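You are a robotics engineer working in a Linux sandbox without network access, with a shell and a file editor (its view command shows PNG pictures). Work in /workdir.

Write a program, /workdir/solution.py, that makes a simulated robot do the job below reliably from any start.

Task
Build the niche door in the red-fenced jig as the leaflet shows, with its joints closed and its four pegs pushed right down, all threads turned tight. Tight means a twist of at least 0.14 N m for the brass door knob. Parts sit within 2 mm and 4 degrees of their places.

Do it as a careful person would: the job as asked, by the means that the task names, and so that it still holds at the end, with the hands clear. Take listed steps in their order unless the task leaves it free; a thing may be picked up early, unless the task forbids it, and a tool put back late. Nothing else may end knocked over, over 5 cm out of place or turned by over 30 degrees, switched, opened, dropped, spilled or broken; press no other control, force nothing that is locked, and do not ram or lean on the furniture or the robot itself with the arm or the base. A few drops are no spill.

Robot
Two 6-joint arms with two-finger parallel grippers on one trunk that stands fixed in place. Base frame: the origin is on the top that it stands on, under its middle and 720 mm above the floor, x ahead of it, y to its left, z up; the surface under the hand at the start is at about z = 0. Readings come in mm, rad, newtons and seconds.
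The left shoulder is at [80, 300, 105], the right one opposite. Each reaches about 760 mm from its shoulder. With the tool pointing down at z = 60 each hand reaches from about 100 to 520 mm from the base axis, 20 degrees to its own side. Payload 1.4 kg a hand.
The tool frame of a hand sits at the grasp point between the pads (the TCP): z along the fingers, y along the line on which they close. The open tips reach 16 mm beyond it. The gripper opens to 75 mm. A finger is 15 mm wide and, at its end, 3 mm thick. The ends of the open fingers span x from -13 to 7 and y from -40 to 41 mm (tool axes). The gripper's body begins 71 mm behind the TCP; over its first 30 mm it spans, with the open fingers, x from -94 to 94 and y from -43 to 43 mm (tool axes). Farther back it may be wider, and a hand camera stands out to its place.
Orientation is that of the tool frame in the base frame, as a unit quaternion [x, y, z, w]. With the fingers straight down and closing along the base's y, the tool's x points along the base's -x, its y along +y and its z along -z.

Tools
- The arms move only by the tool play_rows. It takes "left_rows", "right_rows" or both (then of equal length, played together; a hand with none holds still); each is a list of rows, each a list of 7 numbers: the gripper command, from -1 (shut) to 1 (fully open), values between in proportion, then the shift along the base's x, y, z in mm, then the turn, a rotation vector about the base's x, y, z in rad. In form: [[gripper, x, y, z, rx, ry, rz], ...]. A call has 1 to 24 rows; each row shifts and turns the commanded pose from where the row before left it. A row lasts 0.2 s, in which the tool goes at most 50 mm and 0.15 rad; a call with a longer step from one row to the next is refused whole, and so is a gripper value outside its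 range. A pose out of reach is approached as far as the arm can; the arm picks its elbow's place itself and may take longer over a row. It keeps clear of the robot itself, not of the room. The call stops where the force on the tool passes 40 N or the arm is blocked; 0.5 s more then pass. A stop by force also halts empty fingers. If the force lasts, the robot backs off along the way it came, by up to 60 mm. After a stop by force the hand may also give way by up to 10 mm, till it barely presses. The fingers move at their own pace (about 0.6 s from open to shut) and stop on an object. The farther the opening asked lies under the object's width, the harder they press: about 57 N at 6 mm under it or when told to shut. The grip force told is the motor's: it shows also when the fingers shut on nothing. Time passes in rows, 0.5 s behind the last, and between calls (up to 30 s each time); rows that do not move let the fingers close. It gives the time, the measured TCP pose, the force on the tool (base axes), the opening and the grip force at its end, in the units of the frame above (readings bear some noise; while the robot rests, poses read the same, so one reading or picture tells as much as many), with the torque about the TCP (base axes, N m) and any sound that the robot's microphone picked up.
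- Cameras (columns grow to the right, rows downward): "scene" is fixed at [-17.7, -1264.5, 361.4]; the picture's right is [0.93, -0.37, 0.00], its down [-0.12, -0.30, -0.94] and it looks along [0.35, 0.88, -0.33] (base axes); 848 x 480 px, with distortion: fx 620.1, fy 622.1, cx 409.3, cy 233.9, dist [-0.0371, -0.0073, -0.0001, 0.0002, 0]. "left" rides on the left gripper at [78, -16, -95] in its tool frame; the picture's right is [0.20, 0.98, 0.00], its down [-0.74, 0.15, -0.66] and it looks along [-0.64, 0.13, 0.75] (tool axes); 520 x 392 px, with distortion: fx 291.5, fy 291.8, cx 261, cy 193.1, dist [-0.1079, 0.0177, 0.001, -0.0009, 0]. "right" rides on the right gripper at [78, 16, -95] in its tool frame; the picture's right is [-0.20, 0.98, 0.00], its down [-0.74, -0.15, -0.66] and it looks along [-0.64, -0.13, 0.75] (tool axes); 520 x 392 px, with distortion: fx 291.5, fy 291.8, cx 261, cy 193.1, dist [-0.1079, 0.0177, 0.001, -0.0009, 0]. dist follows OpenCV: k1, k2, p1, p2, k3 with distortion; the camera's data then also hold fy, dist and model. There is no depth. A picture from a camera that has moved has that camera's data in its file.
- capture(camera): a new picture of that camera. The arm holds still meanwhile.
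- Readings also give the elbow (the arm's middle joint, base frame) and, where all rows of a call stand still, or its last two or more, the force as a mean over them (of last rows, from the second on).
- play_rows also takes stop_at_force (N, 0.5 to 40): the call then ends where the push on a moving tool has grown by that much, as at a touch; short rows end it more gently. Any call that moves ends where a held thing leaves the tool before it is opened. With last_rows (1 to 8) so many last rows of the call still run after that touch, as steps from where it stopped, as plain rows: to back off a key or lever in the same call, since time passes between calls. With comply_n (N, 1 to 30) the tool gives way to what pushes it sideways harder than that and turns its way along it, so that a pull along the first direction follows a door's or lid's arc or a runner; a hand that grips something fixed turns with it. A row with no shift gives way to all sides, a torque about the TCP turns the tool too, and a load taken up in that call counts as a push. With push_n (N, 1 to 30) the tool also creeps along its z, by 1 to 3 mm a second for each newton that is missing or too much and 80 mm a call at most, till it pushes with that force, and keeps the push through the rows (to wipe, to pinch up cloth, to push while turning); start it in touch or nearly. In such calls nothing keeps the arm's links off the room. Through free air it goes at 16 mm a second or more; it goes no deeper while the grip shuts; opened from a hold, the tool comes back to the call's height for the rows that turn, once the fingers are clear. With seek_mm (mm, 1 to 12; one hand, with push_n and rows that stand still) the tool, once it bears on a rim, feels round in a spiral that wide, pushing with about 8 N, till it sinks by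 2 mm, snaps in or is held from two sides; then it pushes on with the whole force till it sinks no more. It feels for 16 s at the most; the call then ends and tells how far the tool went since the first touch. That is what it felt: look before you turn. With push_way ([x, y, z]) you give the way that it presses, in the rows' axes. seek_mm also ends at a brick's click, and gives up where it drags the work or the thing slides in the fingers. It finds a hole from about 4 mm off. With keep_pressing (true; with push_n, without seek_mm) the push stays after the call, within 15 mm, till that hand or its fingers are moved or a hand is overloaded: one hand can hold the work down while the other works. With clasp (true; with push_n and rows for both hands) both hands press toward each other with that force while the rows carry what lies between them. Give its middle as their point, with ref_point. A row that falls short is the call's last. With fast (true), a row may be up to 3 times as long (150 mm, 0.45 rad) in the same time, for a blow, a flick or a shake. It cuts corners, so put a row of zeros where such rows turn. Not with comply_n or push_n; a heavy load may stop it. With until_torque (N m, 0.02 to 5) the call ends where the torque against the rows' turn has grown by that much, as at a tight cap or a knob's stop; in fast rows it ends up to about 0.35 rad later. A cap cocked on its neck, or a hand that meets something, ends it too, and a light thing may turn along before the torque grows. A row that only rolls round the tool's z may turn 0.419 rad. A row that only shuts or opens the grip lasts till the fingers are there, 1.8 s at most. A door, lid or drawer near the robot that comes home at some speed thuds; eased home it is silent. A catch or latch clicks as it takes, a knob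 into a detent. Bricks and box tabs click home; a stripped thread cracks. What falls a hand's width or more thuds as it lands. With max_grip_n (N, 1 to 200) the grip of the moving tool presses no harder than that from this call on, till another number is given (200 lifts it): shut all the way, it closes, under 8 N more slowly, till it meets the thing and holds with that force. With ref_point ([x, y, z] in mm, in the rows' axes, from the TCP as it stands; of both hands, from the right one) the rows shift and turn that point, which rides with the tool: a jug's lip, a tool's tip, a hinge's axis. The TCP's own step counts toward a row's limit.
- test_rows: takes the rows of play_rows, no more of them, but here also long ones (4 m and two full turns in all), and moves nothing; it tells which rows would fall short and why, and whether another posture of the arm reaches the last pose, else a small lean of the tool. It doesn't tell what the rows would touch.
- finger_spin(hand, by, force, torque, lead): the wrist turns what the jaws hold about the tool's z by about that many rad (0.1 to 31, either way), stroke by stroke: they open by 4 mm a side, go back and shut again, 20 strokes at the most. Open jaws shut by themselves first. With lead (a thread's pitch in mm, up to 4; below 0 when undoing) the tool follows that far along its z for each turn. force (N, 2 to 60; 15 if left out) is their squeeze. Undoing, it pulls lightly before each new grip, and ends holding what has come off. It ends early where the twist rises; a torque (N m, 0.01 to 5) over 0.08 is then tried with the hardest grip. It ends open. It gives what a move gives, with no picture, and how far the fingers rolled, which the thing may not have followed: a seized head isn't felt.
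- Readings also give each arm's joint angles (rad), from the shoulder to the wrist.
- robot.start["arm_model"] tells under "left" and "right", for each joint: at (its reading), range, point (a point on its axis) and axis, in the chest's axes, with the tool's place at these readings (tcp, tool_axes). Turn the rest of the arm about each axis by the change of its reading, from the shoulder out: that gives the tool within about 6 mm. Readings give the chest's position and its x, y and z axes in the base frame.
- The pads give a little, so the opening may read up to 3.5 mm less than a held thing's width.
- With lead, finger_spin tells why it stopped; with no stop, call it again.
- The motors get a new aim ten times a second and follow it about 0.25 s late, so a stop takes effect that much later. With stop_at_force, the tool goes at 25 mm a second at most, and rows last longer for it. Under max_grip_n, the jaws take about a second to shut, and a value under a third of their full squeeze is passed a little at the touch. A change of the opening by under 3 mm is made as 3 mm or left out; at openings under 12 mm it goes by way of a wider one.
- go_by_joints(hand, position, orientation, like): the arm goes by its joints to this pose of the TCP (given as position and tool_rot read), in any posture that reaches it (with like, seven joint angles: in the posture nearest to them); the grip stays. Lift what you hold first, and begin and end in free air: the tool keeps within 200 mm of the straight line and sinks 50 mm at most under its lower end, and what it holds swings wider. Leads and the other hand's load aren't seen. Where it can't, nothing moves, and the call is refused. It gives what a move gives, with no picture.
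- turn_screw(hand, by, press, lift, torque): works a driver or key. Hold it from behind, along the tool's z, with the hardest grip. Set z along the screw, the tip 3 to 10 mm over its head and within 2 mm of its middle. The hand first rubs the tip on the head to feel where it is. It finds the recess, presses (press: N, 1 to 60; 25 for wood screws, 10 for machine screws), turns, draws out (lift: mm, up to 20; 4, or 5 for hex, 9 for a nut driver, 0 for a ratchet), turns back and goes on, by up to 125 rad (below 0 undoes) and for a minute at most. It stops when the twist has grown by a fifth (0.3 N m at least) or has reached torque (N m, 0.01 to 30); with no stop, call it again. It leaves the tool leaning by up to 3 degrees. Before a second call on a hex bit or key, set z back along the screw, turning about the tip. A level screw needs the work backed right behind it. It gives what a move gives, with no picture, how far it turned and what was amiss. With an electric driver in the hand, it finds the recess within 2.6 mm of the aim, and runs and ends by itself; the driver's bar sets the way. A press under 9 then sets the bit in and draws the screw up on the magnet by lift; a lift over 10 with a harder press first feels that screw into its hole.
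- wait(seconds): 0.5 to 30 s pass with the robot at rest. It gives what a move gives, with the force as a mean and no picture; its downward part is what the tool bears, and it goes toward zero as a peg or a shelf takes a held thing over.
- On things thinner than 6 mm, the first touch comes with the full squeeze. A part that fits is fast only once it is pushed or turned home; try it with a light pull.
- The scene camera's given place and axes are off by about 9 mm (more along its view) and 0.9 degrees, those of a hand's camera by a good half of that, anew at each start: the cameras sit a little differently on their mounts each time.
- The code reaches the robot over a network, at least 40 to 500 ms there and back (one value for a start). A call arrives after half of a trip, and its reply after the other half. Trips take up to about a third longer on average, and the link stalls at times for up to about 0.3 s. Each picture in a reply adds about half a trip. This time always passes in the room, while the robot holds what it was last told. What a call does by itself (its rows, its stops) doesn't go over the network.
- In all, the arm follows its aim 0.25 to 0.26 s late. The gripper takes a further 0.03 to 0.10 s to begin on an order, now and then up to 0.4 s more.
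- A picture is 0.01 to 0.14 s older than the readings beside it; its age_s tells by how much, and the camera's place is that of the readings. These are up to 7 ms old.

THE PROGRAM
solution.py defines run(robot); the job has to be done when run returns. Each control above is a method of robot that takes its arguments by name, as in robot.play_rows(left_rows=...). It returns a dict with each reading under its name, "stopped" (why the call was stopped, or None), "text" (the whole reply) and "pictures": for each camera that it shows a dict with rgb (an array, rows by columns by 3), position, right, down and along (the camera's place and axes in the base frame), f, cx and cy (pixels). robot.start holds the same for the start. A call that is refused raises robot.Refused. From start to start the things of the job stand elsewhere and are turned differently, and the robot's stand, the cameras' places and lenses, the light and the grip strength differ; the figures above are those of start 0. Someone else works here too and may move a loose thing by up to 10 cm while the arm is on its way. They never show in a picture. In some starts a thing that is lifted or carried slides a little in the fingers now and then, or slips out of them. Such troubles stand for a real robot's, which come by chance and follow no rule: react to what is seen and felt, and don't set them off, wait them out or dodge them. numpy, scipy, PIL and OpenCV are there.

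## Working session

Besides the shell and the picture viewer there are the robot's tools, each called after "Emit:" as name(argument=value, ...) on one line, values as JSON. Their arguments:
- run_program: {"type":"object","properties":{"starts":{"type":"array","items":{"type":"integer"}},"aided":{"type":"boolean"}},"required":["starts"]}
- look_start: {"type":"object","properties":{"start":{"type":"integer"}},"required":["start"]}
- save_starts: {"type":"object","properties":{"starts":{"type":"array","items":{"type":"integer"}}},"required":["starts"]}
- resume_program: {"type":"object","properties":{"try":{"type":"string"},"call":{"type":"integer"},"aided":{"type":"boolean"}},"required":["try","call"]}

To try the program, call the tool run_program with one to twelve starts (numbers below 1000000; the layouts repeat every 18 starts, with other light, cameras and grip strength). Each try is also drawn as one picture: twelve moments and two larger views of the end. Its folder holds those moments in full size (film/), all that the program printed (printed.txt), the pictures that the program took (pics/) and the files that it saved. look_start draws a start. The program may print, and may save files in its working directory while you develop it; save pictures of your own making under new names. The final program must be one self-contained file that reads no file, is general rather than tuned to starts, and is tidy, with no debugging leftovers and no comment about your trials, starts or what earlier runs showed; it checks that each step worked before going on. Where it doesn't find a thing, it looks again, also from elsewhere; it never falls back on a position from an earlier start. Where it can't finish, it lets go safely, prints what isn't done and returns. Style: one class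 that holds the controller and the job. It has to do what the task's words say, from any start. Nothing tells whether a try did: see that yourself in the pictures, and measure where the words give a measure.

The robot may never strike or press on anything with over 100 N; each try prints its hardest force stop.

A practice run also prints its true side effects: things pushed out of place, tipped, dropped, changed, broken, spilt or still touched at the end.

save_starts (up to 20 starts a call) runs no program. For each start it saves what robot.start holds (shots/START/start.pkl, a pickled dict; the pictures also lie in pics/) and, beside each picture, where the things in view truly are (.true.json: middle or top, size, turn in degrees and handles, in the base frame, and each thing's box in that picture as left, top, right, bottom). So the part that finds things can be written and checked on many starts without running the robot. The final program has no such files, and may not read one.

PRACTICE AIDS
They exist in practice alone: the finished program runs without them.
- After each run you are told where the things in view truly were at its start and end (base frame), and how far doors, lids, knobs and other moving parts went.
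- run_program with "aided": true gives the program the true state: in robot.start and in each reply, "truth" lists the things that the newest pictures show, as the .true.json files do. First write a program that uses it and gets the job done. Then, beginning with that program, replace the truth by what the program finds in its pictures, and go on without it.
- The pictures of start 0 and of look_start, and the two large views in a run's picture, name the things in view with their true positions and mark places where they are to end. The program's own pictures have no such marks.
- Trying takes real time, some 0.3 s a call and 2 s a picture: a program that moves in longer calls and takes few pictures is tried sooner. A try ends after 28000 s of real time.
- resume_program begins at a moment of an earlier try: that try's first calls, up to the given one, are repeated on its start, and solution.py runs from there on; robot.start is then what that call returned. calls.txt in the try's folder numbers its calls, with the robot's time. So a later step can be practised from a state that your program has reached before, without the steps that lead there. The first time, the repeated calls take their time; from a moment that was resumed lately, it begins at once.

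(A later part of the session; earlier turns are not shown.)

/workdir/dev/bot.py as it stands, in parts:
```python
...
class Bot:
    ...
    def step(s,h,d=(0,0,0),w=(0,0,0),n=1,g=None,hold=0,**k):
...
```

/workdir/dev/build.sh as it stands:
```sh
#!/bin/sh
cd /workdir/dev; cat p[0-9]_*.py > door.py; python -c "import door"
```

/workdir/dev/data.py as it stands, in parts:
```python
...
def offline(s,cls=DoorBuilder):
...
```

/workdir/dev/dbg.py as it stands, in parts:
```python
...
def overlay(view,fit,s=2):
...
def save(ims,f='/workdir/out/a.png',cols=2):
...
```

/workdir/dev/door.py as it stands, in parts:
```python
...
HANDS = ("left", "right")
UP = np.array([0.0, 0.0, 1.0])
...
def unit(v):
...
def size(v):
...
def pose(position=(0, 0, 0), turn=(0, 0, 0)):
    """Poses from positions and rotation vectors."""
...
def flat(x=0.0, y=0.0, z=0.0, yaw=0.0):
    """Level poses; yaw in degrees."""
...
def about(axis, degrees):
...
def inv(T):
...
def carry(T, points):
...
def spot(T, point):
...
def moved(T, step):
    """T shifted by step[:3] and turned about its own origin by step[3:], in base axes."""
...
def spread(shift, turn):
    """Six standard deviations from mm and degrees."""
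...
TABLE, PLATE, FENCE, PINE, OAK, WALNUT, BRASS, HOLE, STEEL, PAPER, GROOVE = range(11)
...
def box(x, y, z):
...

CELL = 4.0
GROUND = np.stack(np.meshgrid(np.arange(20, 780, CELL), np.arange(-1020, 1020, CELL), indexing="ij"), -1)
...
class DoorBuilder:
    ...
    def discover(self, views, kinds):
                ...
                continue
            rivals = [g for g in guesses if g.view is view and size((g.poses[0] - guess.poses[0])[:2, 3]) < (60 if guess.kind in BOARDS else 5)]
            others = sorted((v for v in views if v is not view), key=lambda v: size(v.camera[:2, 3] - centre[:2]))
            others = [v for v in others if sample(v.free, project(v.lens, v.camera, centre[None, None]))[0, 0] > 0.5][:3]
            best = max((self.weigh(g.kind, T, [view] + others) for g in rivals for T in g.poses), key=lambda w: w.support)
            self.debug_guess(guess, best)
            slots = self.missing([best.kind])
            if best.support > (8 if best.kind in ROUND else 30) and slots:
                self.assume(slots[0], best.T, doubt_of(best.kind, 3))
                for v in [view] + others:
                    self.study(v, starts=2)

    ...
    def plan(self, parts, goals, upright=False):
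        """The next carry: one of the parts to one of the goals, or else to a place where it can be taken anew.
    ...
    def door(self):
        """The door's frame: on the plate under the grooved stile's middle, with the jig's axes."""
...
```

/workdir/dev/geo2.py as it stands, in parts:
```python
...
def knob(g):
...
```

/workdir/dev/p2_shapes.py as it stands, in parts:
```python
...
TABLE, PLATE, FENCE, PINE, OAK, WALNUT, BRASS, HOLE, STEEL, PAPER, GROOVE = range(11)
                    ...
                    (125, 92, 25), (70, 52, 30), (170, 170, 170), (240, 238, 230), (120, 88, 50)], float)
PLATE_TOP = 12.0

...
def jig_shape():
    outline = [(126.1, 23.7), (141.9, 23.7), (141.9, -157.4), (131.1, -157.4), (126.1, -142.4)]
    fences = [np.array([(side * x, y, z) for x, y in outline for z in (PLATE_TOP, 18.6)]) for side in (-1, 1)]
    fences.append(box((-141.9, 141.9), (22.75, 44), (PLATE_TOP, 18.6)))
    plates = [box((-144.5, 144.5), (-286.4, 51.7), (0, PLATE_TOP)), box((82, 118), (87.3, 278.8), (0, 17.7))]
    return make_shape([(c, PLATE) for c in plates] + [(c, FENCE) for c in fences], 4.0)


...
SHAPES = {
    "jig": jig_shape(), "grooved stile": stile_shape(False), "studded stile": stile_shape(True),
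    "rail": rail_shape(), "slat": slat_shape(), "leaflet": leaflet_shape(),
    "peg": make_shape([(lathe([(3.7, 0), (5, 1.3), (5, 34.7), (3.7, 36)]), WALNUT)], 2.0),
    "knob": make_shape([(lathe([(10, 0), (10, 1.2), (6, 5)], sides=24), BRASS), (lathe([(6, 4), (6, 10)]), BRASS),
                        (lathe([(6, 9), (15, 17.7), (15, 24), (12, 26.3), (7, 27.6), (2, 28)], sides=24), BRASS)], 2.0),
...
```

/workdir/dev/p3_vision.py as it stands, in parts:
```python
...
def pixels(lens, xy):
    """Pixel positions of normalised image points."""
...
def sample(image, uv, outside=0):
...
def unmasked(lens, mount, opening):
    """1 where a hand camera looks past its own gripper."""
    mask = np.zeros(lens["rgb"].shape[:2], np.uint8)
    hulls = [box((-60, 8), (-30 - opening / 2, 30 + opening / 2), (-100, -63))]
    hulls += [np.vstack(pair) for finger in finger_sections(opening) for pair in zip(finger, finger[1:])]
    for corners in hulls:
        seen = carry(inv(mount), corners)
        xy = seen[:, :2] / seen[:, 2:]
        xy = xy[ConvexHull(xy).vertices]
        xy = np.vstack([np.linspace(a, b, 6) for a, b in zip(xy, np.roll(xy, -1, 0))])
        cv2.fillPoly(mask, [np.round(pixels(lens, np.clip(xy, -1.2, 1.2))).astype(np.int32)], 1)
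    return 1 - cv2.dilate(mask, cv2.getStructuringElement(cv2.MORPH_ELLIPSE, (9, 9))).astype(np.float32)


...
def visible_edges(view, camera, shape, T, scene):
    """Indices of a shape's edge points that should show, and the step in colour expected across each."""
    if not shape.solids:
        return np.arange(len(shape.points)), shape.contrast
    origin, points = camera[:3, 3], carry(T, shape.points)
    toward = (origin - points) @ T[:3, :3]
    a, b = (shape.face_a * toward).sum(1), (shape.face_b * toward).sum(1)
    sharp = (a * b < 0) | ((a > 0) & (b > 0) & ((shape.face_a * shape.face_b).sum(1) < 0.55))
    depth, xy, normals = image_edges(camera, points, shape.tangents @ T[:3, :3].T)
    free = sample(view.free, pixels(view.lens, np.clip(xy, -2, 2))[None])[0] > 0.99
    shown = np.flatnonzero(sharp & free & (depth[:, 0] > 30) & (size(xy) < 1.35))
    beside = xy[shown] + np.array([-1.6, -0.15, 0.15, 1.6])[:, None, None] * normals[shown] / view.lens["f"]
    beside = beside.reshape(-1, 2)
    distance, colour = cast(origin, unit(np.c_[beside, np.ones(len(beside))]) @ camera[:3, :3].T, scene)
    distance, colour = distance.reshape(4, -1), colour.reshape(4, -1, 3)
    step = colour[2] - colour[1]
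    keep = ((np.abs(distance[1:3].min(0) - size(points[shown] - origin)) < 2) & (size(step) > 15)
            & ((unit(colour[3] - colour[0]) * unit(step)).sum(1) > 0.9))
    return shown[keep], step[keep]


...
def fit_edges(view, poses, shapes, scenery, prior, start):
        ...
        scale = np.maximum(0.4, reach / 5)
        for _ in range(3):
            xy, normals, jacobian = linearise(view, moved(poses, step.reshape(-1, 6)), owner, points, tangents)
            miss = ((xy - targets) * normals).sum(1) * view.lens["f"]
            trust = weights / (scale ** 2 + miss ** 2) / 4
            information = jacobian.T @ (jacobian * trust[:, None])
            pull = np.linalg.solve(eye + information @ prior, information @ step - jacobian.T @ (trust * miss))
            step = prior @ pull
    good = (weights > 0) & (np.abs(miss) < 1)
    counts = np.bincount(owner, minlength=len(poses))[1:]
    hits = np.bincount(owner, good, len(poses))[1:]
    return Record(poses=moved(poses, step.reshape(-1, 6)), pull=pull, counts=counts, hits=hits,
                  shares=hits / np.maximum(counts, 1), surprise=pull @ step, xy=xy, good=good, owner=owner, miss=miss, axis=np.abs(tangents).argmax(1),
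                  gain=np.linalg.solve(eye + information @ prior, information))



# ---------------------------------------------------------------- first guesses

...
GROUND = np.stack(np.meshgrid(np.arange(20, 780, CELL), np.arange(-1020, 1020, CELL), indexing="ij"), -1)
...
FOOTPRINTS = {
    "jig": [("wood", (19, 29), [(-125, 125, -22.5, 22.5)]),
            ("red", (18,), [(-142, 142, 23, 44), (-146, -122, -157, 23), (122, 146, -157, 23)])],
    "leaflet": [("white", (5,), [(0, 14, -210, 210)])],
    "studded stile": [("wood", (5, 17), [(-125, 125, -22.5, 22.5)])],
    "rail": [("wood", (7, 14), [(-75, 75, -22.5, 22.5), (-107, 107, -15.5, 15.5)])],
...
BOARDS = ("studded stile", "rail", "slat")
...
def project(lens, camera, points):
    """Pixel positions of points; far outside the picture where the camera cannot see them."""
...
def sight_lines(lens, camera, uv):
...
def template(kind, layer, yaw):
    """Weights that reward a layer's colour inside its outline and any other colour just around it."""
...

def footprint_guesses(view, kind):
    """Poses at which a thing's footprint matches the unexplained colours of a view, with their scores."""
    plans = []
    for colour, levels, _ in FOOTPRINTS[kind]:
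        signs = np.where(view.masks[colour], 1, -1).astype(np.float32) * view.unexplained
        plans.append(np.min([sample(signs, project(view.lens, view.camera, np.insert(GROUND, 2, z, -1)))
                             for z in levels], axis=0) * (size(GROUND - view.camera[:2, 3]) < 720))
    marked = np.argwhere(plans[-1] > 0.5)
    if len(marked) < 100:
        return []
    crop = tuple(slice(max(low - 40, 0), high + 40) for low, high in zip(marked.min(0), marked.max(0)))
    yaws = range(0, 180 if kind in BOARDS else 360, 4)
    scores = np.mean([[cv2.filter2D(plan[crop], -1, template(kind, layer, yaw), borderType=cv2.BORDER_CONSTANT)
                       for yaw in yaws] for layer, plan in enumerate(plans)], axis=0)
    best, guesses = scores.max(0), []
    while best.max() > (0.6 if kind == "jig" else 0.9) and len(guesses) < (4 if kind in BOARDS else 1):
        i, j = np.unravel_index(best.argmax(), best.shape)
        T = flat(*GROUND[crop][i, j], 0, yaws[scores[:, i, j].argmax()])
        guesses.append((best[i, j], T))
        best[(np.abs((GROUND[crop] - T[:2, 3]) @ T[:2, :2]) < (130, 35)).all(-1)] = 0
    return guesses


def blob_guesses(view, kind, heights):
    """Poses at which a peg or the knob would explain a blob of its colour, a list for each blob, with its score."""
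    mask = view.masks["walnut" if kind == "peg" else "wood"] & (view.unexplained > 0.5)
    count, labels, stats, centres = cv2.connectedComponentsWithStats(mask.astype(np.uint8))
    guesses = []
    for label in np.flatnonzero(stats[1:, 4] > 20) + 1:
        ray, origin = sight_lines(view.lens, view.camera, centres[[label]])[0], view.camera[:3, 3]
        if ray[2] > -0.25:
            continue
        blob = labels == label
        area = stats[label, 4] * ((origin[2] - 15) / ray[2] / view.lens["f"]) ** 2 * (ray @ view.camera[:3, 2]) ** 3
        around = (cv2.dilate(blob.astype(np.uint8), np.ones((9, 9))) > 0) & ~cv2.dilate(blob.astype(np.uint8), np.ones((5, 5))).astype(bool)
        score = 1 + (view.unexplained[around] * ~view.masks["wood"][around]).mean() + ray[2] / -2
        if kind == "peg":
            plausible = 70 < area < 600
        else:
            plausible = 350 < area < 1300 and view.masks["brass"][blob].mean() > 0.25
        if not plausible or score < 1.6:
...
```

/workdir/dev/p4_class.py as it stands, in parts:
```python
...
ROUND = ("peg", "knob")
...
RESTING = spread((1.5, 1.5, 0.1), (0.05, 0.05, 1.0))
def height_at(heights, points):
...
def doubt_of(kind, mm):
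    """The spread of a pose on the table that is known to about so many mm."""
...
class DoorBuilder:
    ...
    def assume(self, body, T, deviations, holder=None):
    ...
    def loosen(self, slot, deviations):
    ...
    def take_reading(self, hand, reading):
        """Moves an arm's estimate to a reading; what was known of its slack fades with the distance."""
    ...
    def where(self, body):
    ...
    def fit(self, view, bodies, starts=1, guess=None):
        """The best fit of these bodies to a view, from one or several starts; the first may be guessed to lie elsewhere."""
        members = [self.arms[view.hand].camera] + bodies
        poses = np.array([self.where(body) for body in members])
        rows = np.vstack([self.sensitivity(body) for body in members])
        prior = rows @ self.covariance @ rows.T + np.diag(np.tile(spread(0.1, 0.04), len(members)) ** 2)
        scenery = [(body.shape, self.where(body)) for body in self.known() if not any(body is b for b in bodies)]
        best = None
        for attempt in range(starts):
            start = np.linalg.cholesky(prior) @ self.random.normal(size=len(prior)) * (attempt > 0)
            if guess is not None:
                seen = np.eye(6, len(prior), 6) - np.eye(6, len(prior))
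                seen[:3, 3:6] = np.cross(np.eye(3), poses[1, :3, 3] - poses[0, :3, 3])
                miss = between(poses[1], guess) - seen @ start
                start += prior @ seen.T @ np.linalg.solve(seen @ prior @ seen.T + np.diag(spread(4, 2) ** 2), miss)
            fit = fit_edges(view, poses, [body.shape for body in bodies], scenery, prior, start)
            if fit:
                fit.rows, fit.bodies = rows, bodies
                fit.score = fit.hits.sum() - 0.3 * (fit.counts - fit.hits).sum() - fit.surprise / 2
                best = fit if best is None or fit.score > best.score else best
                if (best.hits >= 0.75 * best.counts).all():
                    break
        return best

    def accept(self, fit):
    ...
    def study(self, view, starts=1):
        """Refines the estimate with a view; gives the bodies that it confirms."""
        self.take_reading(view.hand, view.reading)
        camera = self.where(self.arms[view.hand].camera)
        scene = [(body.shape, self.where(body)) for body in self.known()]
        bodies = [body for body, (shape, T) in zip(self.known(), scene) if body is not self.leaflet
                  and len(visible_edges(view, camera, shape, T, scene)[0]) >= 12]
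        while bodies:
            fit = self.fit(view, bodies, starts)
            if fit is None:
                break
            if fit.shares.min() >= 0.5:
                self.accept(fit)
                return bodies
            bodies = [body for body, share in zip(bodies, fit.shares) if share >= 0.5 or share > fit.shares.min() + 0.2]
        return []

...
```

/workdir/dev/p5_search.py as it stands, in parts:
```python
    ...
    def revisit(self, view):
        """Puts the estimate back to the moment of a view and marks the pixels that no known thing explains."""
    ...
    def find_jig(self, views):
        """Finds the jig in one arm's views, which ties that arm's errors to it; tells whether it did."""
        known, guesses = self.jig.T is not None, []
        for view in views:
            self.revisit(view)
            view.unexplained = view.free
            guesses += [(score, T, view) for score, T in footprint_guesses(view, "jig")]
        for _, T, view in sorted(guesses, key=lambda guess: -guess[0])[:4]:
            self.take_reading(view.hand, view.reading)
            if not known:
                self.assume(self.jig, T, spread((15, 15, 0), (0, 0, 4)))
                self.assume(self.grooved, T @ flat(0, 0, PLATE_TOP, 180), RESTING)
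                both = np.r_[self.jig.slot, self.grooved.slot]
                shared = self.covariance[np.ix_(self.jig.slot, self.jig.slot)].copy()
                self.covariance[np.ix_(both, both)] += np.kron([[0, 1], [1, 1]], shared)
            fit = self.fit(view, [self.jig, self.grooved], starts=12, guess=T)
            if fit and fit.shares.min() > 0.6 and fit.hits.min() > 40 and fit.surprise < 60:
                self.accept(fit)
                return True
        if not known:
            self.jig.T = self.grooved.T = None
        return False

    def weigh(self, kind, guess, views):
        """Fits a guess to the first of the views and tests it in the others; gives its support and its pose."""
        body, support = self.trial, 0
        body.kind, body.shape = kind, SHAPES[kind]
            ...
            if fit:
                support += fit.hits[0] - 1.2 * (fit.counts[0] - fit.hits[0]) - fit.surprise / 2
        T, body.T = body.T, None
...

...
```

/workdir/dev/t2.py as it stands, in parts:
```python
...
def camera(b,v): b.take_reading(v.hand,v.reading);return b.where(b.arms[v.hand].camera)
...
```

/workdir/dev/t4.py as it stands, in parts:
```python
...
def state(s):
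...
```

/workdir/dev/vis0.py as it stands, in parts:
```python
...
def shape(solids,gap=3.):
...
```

View /workdir/out/a.png

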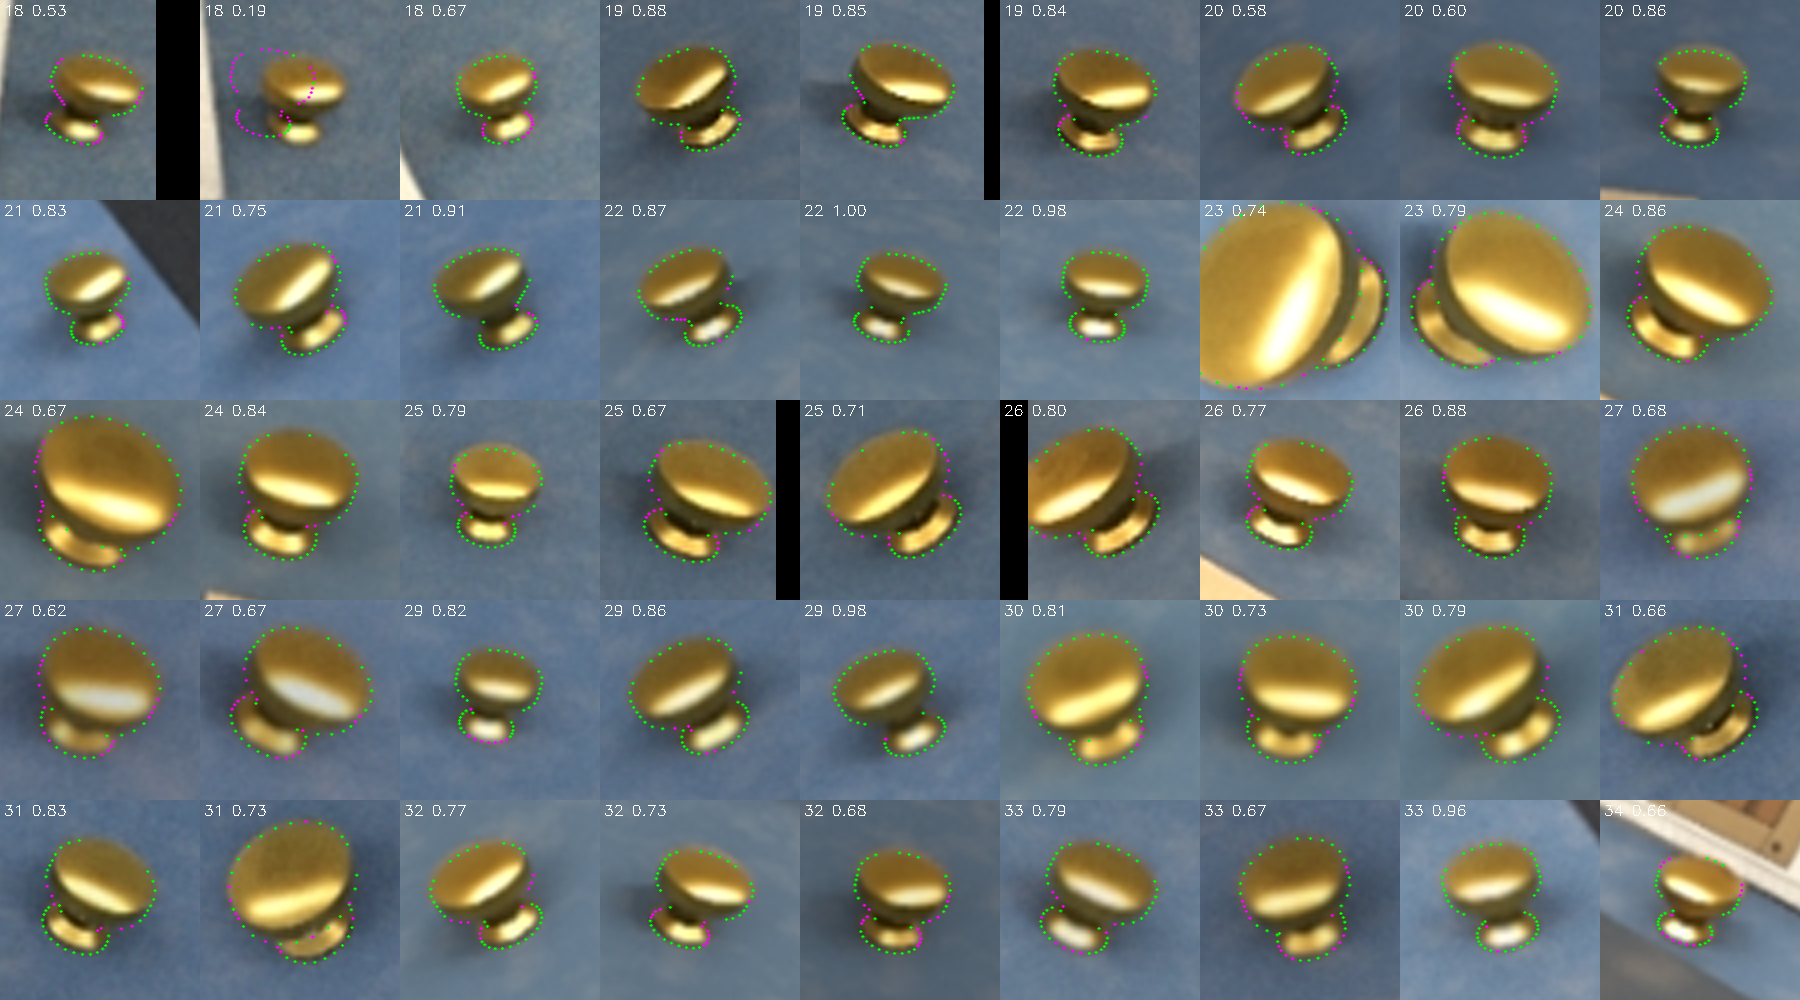

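```bash
cd /workdir/dev; python - <<'EOF'
s=open('p3_vision.py').read()
s=s.replace('''    return shown[keep], step[keep]
''','''    if shape.solids[0].material == BRASS:
        behind = unit(np.where((distance[1] > distance[2])[:, None], colour[1], colour[2]))
        step -= behind * (step * behind).sum(1, keepdims=True)
        keep &= size(step) > 15
    return shown[keep], step[keep]
''')
a=s.index("    good = (weights > 0) & (np.abs(miss) < 1)");b=s.index("# ---------------------------------------------------------------- first guesses")
s=s[:a]+'''    good, axis = (weights > 0) & (np.abs(miss) < 1), np.abs(tangents).argmax(1)
    counts, shares = np.bincount(owner, minlength=len(poses))[1:], np.zeros(len(shapes))
    for k in np.flatnonzero(counts):
        own = owner == k + 1
        crosswise = own & (axis != np.bincount(axis[own]).argmax())
        shares[k] = min(good[own].mean(), good[crosswise].mean() + 0.15 if crosswise.sum() >= 8 else 1)
    return Record(poses=moved(poses, step.reshape(-1, 6)), pull=pull, counts=counts, shares=shares, xy=xy, good=good, miss=miss, owner=owner,
                  support=(2 * good * np.exp(-1.5 * miss ** 2) - 1).sum() - pull @ step / 2, surprise=pull @ step,
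                  gain=np.linalg.solve(eye + information @ prior, information))


'''+s[b:]
open('p3_vision.py','w').write(s)
s=open('p4_class.py').read()
s=s.replace('''                fit.score = fit.hits.sum() - 0.3 * (fit.counts - fit.hits).sum() - fit.surprise / 2
                best = fit if best is None or fit.score > best.score else best
                if (best.hits >= 0.75 * best.counts).all():''','''                best = fit if best is None or fit.support > best.support else best
                if (best.shares >= 0.75)[best.counts > 0].all():''')
open('p4_class.py','w').write(s)
s=open('p5_search.py').read()
s=s.replace("fit.hits.min() > 40","fit.counts.min() > 60").replace("support += fit.hits[0] - 1.2 * (fit.counts[0] - fit.hits[0]) - fit.surprise / 2","support += fit.support")
open('p5_search.py','w').write(s)
EOF
./build.sh; cat > t5.py <<'EOF'
from t4 import *
def job(s):
    b,V,T=state(s);K=[];out=[]
    for v in V:
        b.revisit(v);b.loosen(b.knob.slot,spread((1,1,0),0));f=b.fit(v,[b.knob],2)
        if f and f.counts[0]>30: K.append(f.shares[0])
    for p in b.rails:
        T0=p.T;D=[]
        for i,v in enumerate(V):
            b.revisit(v);F=[]
            for yaw in(0,180):
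                b.assume(p,T0@flat(yaw=yaw),doubt_of('rail',2));F.append(b.fit(v,[p],1))
            if all(F) and F[0].counts[0]>100 and max(f.shares[0] for f in F)>.6: D.append((round(size(v.camera[:3,3]-T0[:3,3])),round(F[0].support-F[1].support)))
        p.T=T0;out.append(sorted(D))
    return K,out
if __name__=='__main__':
    R=mp.Pool(2).map(job,range(18,36),1)
    print(np.percentile(sum((r[0] for r in R),[]),[3,15,50]))
    for s,r in zip(range(18,36),R):
        for D in r[1]: print(s,' '.join('%d:%d'%d for d in D[:9]))
EOF
export OMP_NUM_THREADS=1 OPENBLAS_NUM_THREADS=1; time python t5.py
```

```text
[0.42 0.54 0.68]
18 355:15 359:87 374:33 383:74 388:38 394:47 403:96 428:39 803:-49
18 424:176 457:84 458:205 465:172 472:41 484:101 493:141 513:75 939:97
19 457:135 468:114 491:150 509:78 509:124 510:97 543:145 564:52 966:104
19 415:40 436:118 453:21 455:33 463:115 479:21 491:128 520:73 878:-49
20 309:77 311:41 312:66 322:81 322:91 349:67 514:30 521:72 549:53
20 301:61 308:55 310:96 314:81 335:82 351:62 626:12 641:1 665:9
21 325:-7 355:31 359:66 363:69 369:-5 377:118 401:52 704:-28 737:21
21 323:139 349:96 354:96 356:67 358:144 368:78 369:111 390:71 774:-14
22 280:150 286:31 287:30 311:49 322:107 463:36 474:54 497:51 521:40
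22 265:88 277:121 279:53 311:58 598:5 640:64
23 291:197 293:120 295:100 307:80 314:100 317:135 446:25 462:48 480:5
23 314:48 339:84 339:91 341:13 343:90 349:110 358:122 379:57 553:-15
24 250:54 279:12 285:51 479:45 504:20 518:36 544:8
24 282:29 294:17 299:26 306:30 309:-11 310:18 337:13 346:35 642:45
25 302:37 314:78 315:81 319:172 332:73 340:115 344:70 459:58 465:87
25 299:36 303:72 304:63 318:43 322:29 327:38 335:32 610:-39 636:-3
26 399:160 430:101 432:169 443:179 447:107 455:121 475:169 648:-71 656:-24
26 268:134 524:124 561:43 571:130
27 259:38 289:14 295:46 483:63 514:27 524:59 549:14
27 432:-10 468:11 471:4 471:24 476:-1 484:-2 497:7 506:10 522:9
28 399:172 423:113 437:57 437:112 442:146 478:161 506:74 892:108 937:95
28 299:83 301:24 307:76 311:38 334:60 344:122 356:24 709:-31 754:31
29 281:61 288:-11 288:21 289:19 299:40 299:51 312:-15 316:14 487:42
29 319:68 330:148 340:207 344:213 352:108 352:143 364:70 369:204 385:135
30 244:65 251:36 259:63
30 416:46 450:5 453:22 455:22 458:1 467:3 480:6 488:25 505:12
31 266:93 289:109 290:54 445:66 474:20 487:69 506:-1 511:9
31 315:9 319:50 332:79 333:59 344:60 355:112 369:96 614:56 632:111
32 315:26 329:55 333:93 337:30 354:139 370:102 374:42 728:-50 778:-2
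32 330:124 336:60 350:85 359:9 359:93 370:102 385:51 392:91 428:22
33 248:78 259:63 259:124 411:110 437:20 446:91 460:33 466:20
33 294:-7 295:47 295:49 312:13 318:39 321:23 322:43 357:42 574:-41
34 317:93 328:56 331:82 334:127 348:42 352:190 363:193 639:53 658:84
34 318:50 331:95 338:150 347:210 350:99 364:103 458:23 459:84 488:21
35 327:65 339:123 351:98 356:79 359:44 364:49 371:33 381:105 400:62
35 478:186 495:114 524:187 533:61 551:142 982:12 1026:20
real	0m26.443s
user	0m50.925s
sys	0m0.504s
```

```bash
cd /workdir/dev; sed -i 's/step -= behind \* (step \* behind)/step -= PF * behind * (step * behind)/' p3_vision.py; sed -i 's/^CELL = 4.0/PF = 1\nCELL = 4.0/' p3_vision.py; ./build.sh; cat > t6.py <<'EOF'
from t4 import *
import door
def job(s):
    b,V,T=state(s);K=[]
    for v in V:
        b.revisit(v);b.assume(b.knob,b.knob.T,doubt_of('knob',3));r=[]
        if size(v.camera[:3,3]-b.knob.T[:3,3])>560: continue
        for pf in(0,.3,.5,.7,.85):
            door.PF=pf;f=b.fit(v,[b.knob],2)
            if f and f.counts[0]>30: r.append((f.shares[0],(np.abs(f.miss)<1.5).mean(),np.median(np.abs(f.miss)),f.support))
        if len(r)==5: K.append(r)
    return K
if __name__=='__main__':
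    R=np.array(sum(mp.Pool(2).map(job,range(18,36),1),[]));print(R.shape)
    for k in range(5): print(np.percentile(R[:,k],[3,15,50],axis=0).T.round(2).tolist())
EOF
export OMP_NUM_THREADS=1 OPENBLAS_NUM_THREADS=1; time python t6.py
```

```text
(102, 5, 4)
[[0.58, 0.67, 0.8], [0.9, 0.95, 1.0], [0.08, 0.14, 0.26], [-3.94, 2.09, 10.53]]
[[0.69, 0.76, 0.87], [0.91, 0.95, 0.98], [0.17, 0.23, 0.31], [1.37, 9.77, 15.53]]
[[0.76, 0.83, 0.9], [0.92, 0.95, 1.0], [0.18, 0.23, 0.31], [4.73, 13.31, 17.8]]
[[0.79, 0.86, 0.92], [0.93, 0.97, 1.0], [0.16, 0.21, 0.28], [9.81, 14.24, 19.69]]
[[0.76, 0.82, 0.89], [0.9, 0.95, 1.0], [0.12, 0.23, 0.33], [4.11, 9.62, 16.16]]
real	0m12.773s
user	0m24.231s
sys	0m0.371s
```

```bash
cd /workdir/dev; python - <<'EOF'
s=open('p3_vision.py').read()
s=s.replace("step -= PF * behind","step -= 0.7 * behind").replace("PF = 1\n","")
s=s.replace(" miss=miss, owner=owner,","")
a=s.index("def footprint_guesses")
s=s[:a]+'''def footprint_guesses(view, kind):
    """Poses at which a thing's footprint matches the unexplained colours of a view."""
    plans = []
    for colour, levels, _ in FOOTPRINTS[kind]:
        signs = np.where(view.masks[colour], 1, -1).astype(np.float32) * view.unexplained
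        plans.append(np.min([sample(signs, project(view.lens, view.camera, np.insert(GROUND, 2, z, -1)))
                             for z in levels], axis=0) * (size(GROUND - view.camera[:2, 3]) < 720))
    marked = np.argwhere(plans[-1] > 0.5)
    if len(marked) < 100:
        return
    crop = tuple(slice(max(low - 40, 0), high + 40) for low, high in zip(marked.min(0), marked.max(0)))
    yaws = range(0, 180 if kind in BOARDS else 360, 4)
    scores = np.mean([[cv2.filter2D(plan[crop], -1, template(kind, layer, yaw), borderType=cv2.BORDER_CONSTANT)
                       for yaw in yaws] for layer, plan in enumerate(plans)], axis=0)
    best = scores.max(0)
    for _ in range(4 if kind in BOARDS else 1):
        i, j = np.unravel_index(best.argmax(), best.shape)
        if best[i, j] > (0.6 if kind == "jig" else 0.9):
            T = flat(*GROUND[crop][i, j], 0, yaws[scores[:, i, j].argmax()])
            yield Record(kind=kind, view=view, score=best[i, j], centre=spot(T, 10 * UP),
                         poses=[T, T @ flat(yaw=180)] if kind in BOARDS else [T])
            best[(np.abs((GROUND[crop] - T[:2, 3]) @ T[:2, :2]) < (130, 35)).all(-1)] = 0


def blob_guesses(view, kind, heights):
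    """Poses at which a peg or the knob, standing or lying, would explain a blob of its colour."""
    mask = view.masks["walnut" if kind == "peg" else "wood"] & (view.unexplained > 0.5)
    _, labels, stats, centres = cv2.connectedComponentsWithStats(mask.astype(np.uint8))
    origin = view.camera[:3, 3]
    for label in np.flatnonzero(stats[1:, 4] > 20) + 1:
        blob = labels == label
        along = cv2.PCACompute(np.argwhere(blob)[:, ::-1].astype(float), None)[1][0]
        rays = sight_lines(view.lens, view.camera, centres[label] + np.outer([0, 1], along))
        ray, (dx, dy, _) = rays[0], np.diff(rays / rays[:, 2:], axis=0)[0]
        area = stats[label, 4] * ((origin[2] - 15) / ray[2] / view.lens["f"]) ** 2 * (ray @ view.camera[:3, 2]) ** 3
        fitting = 70 < area < 600 if kind == "peg" else 350 < area < 1300 and view.masks["brass"][blob].mean() > 0.25
        if ray[2] > -0.3 or not fitting:
            continue
        wide, narrow = (cv2.dilate(blob.astype(np.uint8), np.ones((width, width))) for width in (9, 5))
        alone = (view.unexplained * ~view.masks["wood"])[wide > narrow].mean()
        lying = flat(yaw=np.degrees(np.arctan2(dy, dx))) @ about(1, 90)
        poses = []
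        for level in (0, PLATE_TOP, 16, RACK_TOP, 19, 28, 31):
            for turn, height in [(np.eye(4), 18), (lying, 5)][:1 + (kind == "peg")]:
                sunk = RACK_DEPTH * (level == RACK_TOP and height == 18)
                centre = origin + ray * (level + height - sunk / 2 - origin[2]) / ray[2]
                if abs(height_at(heights, centre) - level) < 0.5 and (np.abs(centre[:2] - (400, 0)) < (380, 980)).all():
                    poses.append(pose(centre - sunk / 2 * UP) @ turn @ pose(-18 * UP))
        if poses and alone > 0.3:
            yield Record(kind=kind, view=view, score=alone - ray[2], centre=spot(poses[0], 18 * UP), poses=poses)


'''
open('p3_vision.py','w').write(s)
s=open('p2_shapes.py').read()
s=s.replace("PLATE_TOP = 12.0","PLATE_TOP, RACK_TOP, RACK_DEPTH = 12.0, 17.7, 11.7").replace("(87.3, 278.8), (0, 17.7))","(87.3, 278.8), (0, RACK_TOP))")
open('p2_shapes.py','w').write(s)
EOF
cat > p5_search.py <<'EOF'

    # ---- finding things

    def revisit(self, view):
        """Puts the estimate back to the moment of a view and marks the pixels that no known thing explains."""
        self.take_reading(view.hand, view.reading)
        view.camera, view.unexplained = self.where(self.arms[view.hand].camera), view.free.copy()
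        for body in self.known():
            for solid in body.shape.solids:
                points = carry(self.where(body), solid.corners)
                points = np.linspace(points[:, None], points[None], 7 if len(points) < 13 else 2).reshape(-1, 3)
                uv = project(view.lens, view.camera, points)
                uv = uv[uv[:, 0] != UNSEEN].round().astype(np.int32)
                if len(uv) and solid.material != PLATE:
                    cv2.fillConvexPoly(view.unexplained, cv2.convexHull(uv), 0)
        view.unexplained = cv2.erode(view.unexplained, np.ones((5, 5)))

    def find_jig(self, views):
        """Finds the jig with its stile in one arm's views, which ties that arm to it; tells whether it did."""
        known, guesses = self.jig.T is not None, []
        for view in views:
            self.revisit(view)
            view.unexplained = view.free
            guesses += footprint_guesses(view, "jig")
        for guess in sorted(guesses, key=lambda guess: -guess.score)[:4]:
            self.take_reading(guess.view.hand, guess.view.reading)
            if not known:
                self.assume(self.jig, guess.poses[0], np.zeros(6))
                self.assume(self.grooved, self.jig.T @ flat(0, 0, PLATE_TOP, 180), RESTING)
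                both = np.r_[self.jig.slot, self.grooved.slot]
                self.covariance[np.ix_(both, both)] += np.kron(np.ones((2, 2)), np.diag(spread((15, 15, 0), (0, 0, 4)) ** 2))
            fit = self.fit(guess.view, [self.jig, self.grooved], starts=12, guess=guess.poses[0])
            if fit and fit.shares.min() > 0.6 and fit.counts.min() > 60 and fit.surprise < 60:
                self.accept(fit)
                return True
        if not known:
            self.jig.T = self.grooved.T = None
        return False

    def witnesses(self, views, kind, T):
        """The few views that show a thing at T best."""
        points = carry(T, SHAPES[kind].points[::4])
        shown = [sample(view.free, project(view.lens, view.camera, points[None])).mean() for view in views]
        worth = [share / size(view.camera[:3, 3] - T[:3, 3]) ** 2 for share, view in zip(shown, views)]
        return [views[k] for k in np.argsort(worth)[::-1][:4] if shown[k] > 0.3 and worth[k] > 0.3 * max(worth)]

    def weigh(self, kind, T, origin, witnesses):
        """Fits a guess to the view that it came from, and finds how well the witnesses bear it out."""
        body, fits = self.trial, []
        body.kind, body.shape = kind, SHAPES[kind]
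        self.assume(body, T, doubt_of(kind, 25 if kind == "leaflet" else 8))
        self.take_reading(origin.hand, origin.reading)
        fit = self.fit(origin, [body], starts=8)
        if fit and fit.shares[0] > 0.6:
            self.assume(body, fit.poses[1], doubt_of(kind, 8 if kind == "leaflet" else 2.5))
            for view in witnesses:
                self.take_reading(view.hand, view.reading)
                fits.append(self.fit(view, [body], starts=2))
        fits, T, body.T = [fit for fit in fits if fit], body.T, None
        credible = fits and np.average([fit.shares[0] for fit in fits], weights=[fit.counts[0] for fit in fits]) > 0.6
        return Record(kind=kind, T=T, support=sum(fit.support for fit in fits) if credible else -np.inf)

    def missing(self, kinds):
        return [body for body in self.bodies if body.kind in kinds and body.T is None and body is not self.trial]

    def occupied(self, point):
        """Whether a known part is at this point."""
        return any((solid.faces[:, :3] @ spot(inv(self.where(body)), point) + solid.faces[:, 3]).max() < 4
                   for body in self.known() if body is not self.jig for solid in body.shape.solids)

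    def discover(self, views, kinds):
        """Finds in the views what is missing of these kinds of things, which may be taken for each other."""
        guesses, heights = [], self.heights(margin=0)
        for view in views if self.missing(kinds) else []:
            self.revisit(view)
            for kind in kinds:
                guesses += blob_guesses(view, kind, heights) if kind in ROUND else footprint_guesses(view, kind)
        guesses.sort(key=lambda guess: -guess.score)
        for _ in range(25):
            guesses = [guess for guess in guesses if not self.occupied(guess.centre)]
            if not guesses or not self.missing(kinds):
                break
            first = guesses[0]
            reach = (70, 20, 99) if first.kind in BOARDS else 5
            near = [g for g in guesses if (np.abs((g.centre - first.centre) @ first.poses[0][:3, :3]) < reach).all()]
            rivals = list({guess.kind: guess for guess in reversed(near)}.values())
            guesses = [guess for guess in guesses if not any(guess is rival for rival in rivals)]
            witnesses = self.witnesses(views, first.kind, first.poses[0])
            best = max((self.weigh(g.kind, T, g.view, witnesses) for g in rivals for T in g.poses),
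                       key=lambda trial: trial.support)
            self.debug_guess(first, best)
            if best.support > 0 and self.missing([best.kind]) and not self.occupied(spot(best.T, 10 * UP)):
                body = self.missing([best.kind])[0]
                self.assume(body, best.T, doubt_of(best.kind, 8 if body is self.leaflet else 3))
                for view in witnesses:
                    self.study(view, starts=2)

    def debug_guess(self, guess, best):
        pass

    def examine(self, views):
        """Finds in the views what is still missing."""
        for hand, arm in self.arms.items():
            arm.anchored = arm.anchored or self.find_jig([view for view in views if view.hand == hand])
        views = [view for view in views if self.arms[view.hand].anchored]
        for view in views:
            self.revisit(view)
        for view in sorted(views, key=lambda view: size(view.camera[:2, 3] - self.jig.T[:2, 3])):
            self.study(view, starts=3)
        for kinds in (["leaflet"], BOARDS, ROUND):
            self.discover(views, kinds)
        for hand in HANDS:
            self.take_reading(hand, self.reading)
EOF
python - <<'EOF'
s=open('p3_vision.py').read()
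s=s.replace("-99.0)","UNSEEN)").replace("CELL = 4.0","CELL, UNSEEN = 4.0, -99.0")
open('p3_vision.py','w').write(s)
s=open('p4_class.py').read()
s=s.replace('''in zip(self.known(), scene) if body is not self.leaflet
                  and len(''','''in zip(self.known(), scene)
                  if len(''')
open('p4_class.py','w').write(s)
EOF
./build.sh; export OMP_NUM_THREADS=1 OPENBLAS_NUM_THREADS=1; time python t3.py | sort -n
```

```text
18 2.6 [True, True] [] 34s
19 1.5 [True, True] [] 35s
20 2.4 [True, True] [] 39s
21 1.4 [True, True] [] 44s
22 2.1 [True, True] ['leaflet 24 -0'] 41s
23 3.1 [True, True] ['leaflet 18 -4'] 53s
24 2.0 [True, True] [] 38s
25 1.7 [True, True] [] 33s
26 2.1 [True, True] [] 35s
27 1.5 [True, True] ['leaflet 33 0'] 48s
28 4.1 [True, True] ['no slat'] 67s || 3.9 [True, True] [] 96s
29 3.0 [True, False] ['no slat'] 33s || 1.9 [True, True] [] 53s
30 3.0 [True, True] [] 38s
31 1.7 [True, True] [] 39s
32 1.4 [True, True] [] 35s
33 1.9 [True, True] [] 34s
34 1.6 [True, True] [] 34s
35 2.1 [True, True] [] 37s
real	6m36.453s
user	12m44.030s
sys	0m1.633s
```

```bash
cd /workdir/dev; export OMP_NUM_THREADS=1 OPENBLAS_NUM_THREADS=1; cat > t7.py <<'EOF'
from t3 import *
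import door
door.PF=1
ims=[]
class C(B):
    def weigh(s,kind,T,origin,w):
        r=super().weigh(kind,T,origin,w)
        if kind=='leaflet' and r.support>0:
            s.assume(s.trial,r.T,doubt_of(kind,8))
            for v in([origin]+w+w)[:4]:
                s.take_reading(v.hand,v.reading);f=s.fit(v,[s.trial],2);im=overlay(v,f,.9).copy();cv2.putText(im,'v%d %.2f'%(v.i,f.shares[0] if f else 0),(5,20),0,.6,(255,255,0),2);ims.append(im)
            s.trial.T=None
        return r
    def discover(s,views,kinds):
        if 'leaflet' in kinds: super().discover(views,kinds)
for s in(22,23,27):
    b,V,T=offline(s,C)
    for i,v in enumerate(V): v.i=i
    b.examine([v for v in V if v.i%17<11])
save(ims,cols=4)
EOF
python t7.py & V=1 python t3.py 28 | cut -c1-150; wait
```

```text
   guess leaflet 1.38 v 5 [ 588.  -52.    0. -104.] -> leaflet -inf [ 588.  -52.    0.    0.    0. -104.]
   guess leaflet 1.29 v 6 [ 528. -236.    0.    8.] -> leaflet 223 [ 526. -230.   -0.    0.   -0.   11.]
   guess slat 1.91 v 3 [292. 340.   0.  88.] -> slat 18 [293. 344.  -0.  -0.   0. -92.]
   guess slat 1.87 v 2 [388. 268.   0.  88.] -> studded stile -inf [384. 236.   0.   0.   0.  84.]
   guess slat 1.84 v 23 [388. 268.   0.  88.] -> slat -33 [393. 269.  -0.  -0.   0. -92.]
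   guess slat 1.81 v 20 [ 312. -392.    0.    0.] -> studded stile 313 [ 270. -391.   -0.   -0.    0.   -1.]
   guess slat 1.81 v 22 [292.  56.   0. 168.] -> slat 374 [297.  59.  -0.  -0.   0. -13.]
   guess slat 1.80 v 7 [388. 272.   0.  88.] -> studded stile -inf [384. 240.   0.   0.   0.  84.]
   guess slat 1.76 v 21 [388. 268.   0.  88.] -> slat -46 [393. 271.  -0.  -0.   0. -92.]
   guess rail 1.74 v 18 [ 248. -500.    0.  156.] -> rail 340 [ 249. -498.   -0.   -0.    0.  -26.]
   guess slat 1.71 v 3 [388. 268.   0.  88.] -> slat -46 [392. 269.   0.  -0.   0. -92.]
   guess slat 1.71 v 26 [ 332. -676.    0.   44.] -> rail 601 [ 330. -678.   -0.    0.    0. -137.]
   guess slat 1.64 v 6 [388. 264.   0.  88.] -> slat -40 [393. 271.  -0.  -0.  -0. -92.]
   guess slat 1.31 v 4 [388. 264.   0.  88.] -> slat -42 [394. 268.  -0.  -0.   0. -92.]
   guess studded stile 1.24 v 1 [ 40. 892.   0.  92.] -> slat -inf [ 36. 936.   0.   0.   0.  88.]
   guess studded stile 1.21 v 10 [ 36. 892.   0.  92.] -> slat -inf [ 32. 932.   0.   0.   0.  92.]
   guess studded stile 1.20 v 9 [ 36. 892.   0.  92.] -> slat -inf [ 32. 932.   0.   0.   0.  92.]
   guess slat 1.18 v 17 [ 188. -852.    0.    0.] -> slat -inf [ 188. -852.    0.    0.    0.    0.]
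   guess slat 1.08 v 3 [432. 492.   0.   0.] -> rail -inf [452. 488.   0.   0.   0.   4.]
   guess rail 1.06 v 1 [636. 736.   0.   0.] -> slat -inf [664. 728.   0.   0.   0.   0.]
   guess slat 1.06 v 27 [ 164. -852.    0.    0.] -> slat -inf [ 164. -852.    0.    0.    0.    0.]
   guess rail 1.04 v 1 [492. 556.   0.  36.] -> studded stile -inf [508. 572.   0.   0.   0.  40.]
   guess rail 1.04 v 7 [640. 732.   0.   0.] -> slat -inf [660. 732.   0.   0.   0.   0.]
   guess slat 1.03 v 22 [180. 480.   0.   0.] -> slat -inf [180. 480.   0.   0.   0.   0.]
   guess slat 1.00 v 26 [ 488. -856.    0.  168.] -> slat -inf [ 488. -856.    0.    0.    0.  168.]
   guess slat 0.98 v 8 [516. 568.   0.  36.] -> studded stile -inf [540. 588.   0.   0.   0.  44.]
   guess slat 0.98 v 2 [424. 536.   0.  44.] -> studded stile -inf [428. 548.   0.   0.   0.  44.]
   guess peg 1.82 v 6 [356. 129.   0.   0.] -> peg 59 [355. 130.  -0.   0.  -0.  -0.]
   guess peg 1.73 v 6 [417. 110.   0.   0.] -> peg 16 [414. 112.  -0.  -0.  -0.  -0.]
   guess peg 1.55 v 7 [536.  55.   0.   0.] -> peg 83 [535.  56.  -0.  -0.   0.  -1.]
   guess knob 1.48 v 25 [ 670. -475.    0.    0.] -> knob 45 [ 673. -475.   -0.   -0.    0.    0.]
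   guess peg 1.43 v 23 [428.  -0.   0.   0.] -> peg 8 [426.  -3.  -0.  -0.  -0.  -4.]
   guess slat 1.88 v 23 [392. 268.   0.  88.] -> slat -61 [394. 271.  -0.  -0.   0. -92.]
   guess slat 1.86 v 2 [392. 268.   0.  88.] -> studded stile -inf [384. 228.   0.   0.   0.  84.]
   guess slat 1.77 v 7 [392. 272.   0.  88.] -> studded stile -inf [392. 308.   0.   0.   0.  88.]
   guess slat 1.68 v 21 [388. 272.   0.  88.] -> slat 60 [393. 271.  -0.  -0.   0. -92.]
28 4.1 [True, True] ['no slat'] 64s || 3.9 [True, True] [] 94s
```

View /workdir/out/a.png

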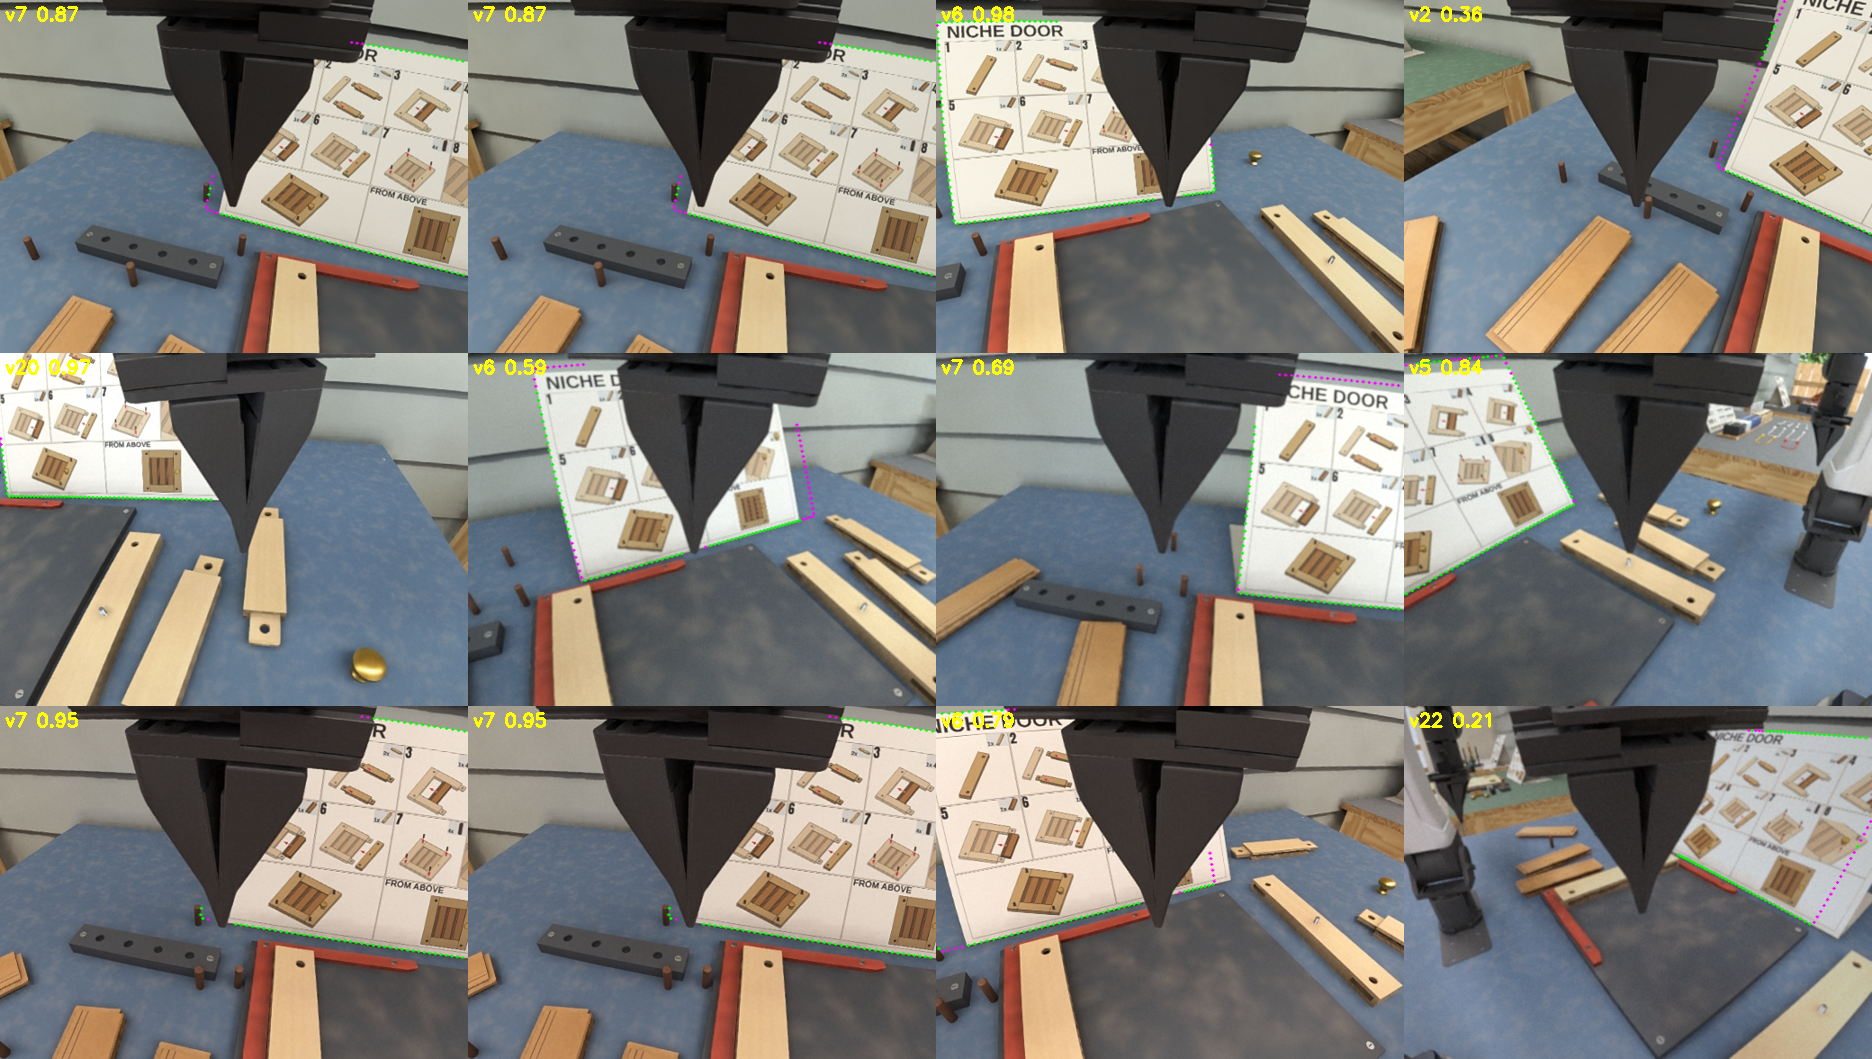

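```bash
cd /workdir/dev; export OMP_NUM_THREADS=1 OPENBLAS_NUM_THREADS=1; python - <<'EOF'
s=open('p5_search.py').read()
s=s.replace('''            reach = (70, 20, 99) if first.kind in BOARDS else 5
''','''            reach = (70, 20, 99) if first.kind in BOARDS else 5 if first.kind in ROUND else (40, 150, 99)
''').replace('''            rivals = list({guess.kind: guess for guess in reversed(near)}.values())
''','''            rivals = [g for kind in kinds for g in [g for g in near if g.kind == kind][:4 // len(kinds)]]
''').replace('doubt_of(kind, 8 if kind == "leaflet" else 2.5)','doubt_of(kind, 2.5)').replace("doubt_of(best.kind, 8 if body is self.leaflet else 3)","doubt_of(best.kind, 3)")
open('p5_search.py','w').write(s)
s=open('p3_vision.py').read()
s=s.replace('''    hulls = [box((-60, 8), (-30 - opening / 2, 30 + opening / 2), (-100, -63))]''','''    hulls = [box((-60, 8), np.array([-1, 1]) * max(30 + opening / 2, 50), (-100, -63))]''')
open('p3_vision.py','w').write(s)
EOF
./build.sh; python - <<'EOF'
from t4 import *
b,V,T=state(28);ims=[]
for i,v in enumerate(V): v.i=i;b.revisit(v)
for p in b.slats:
    if p.T[1,3]<200: continue
    for v in b.witnesses([v for v in V if v.i%17<11],'slat',p.T):
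        b.revisit(v);b.assume(p,p.T,doubt_of('slat',2.5));f=b.fit(v,[p],2);c=pixels(v.lens,f.xy).mean(0).astype(int)
        im=np.pad(overlay(v,f,2.5)[::-1,::-1],((200,200),(230,230),(0,0)))[int(c[1]*2.5):int(c[1]*2.5)+400,int(c[0]*2.5):int(c[0]*2.5)+460][::-1,::-1].copy();cv2.putText(im,'v%d %.2f %.0f'%(v.i,f.shares[0],f.support),(5,20),0,.6,(255,255,0),2);ims.append(im)
save(ims,cols=4)
EOF
```

```text
(no output)
```

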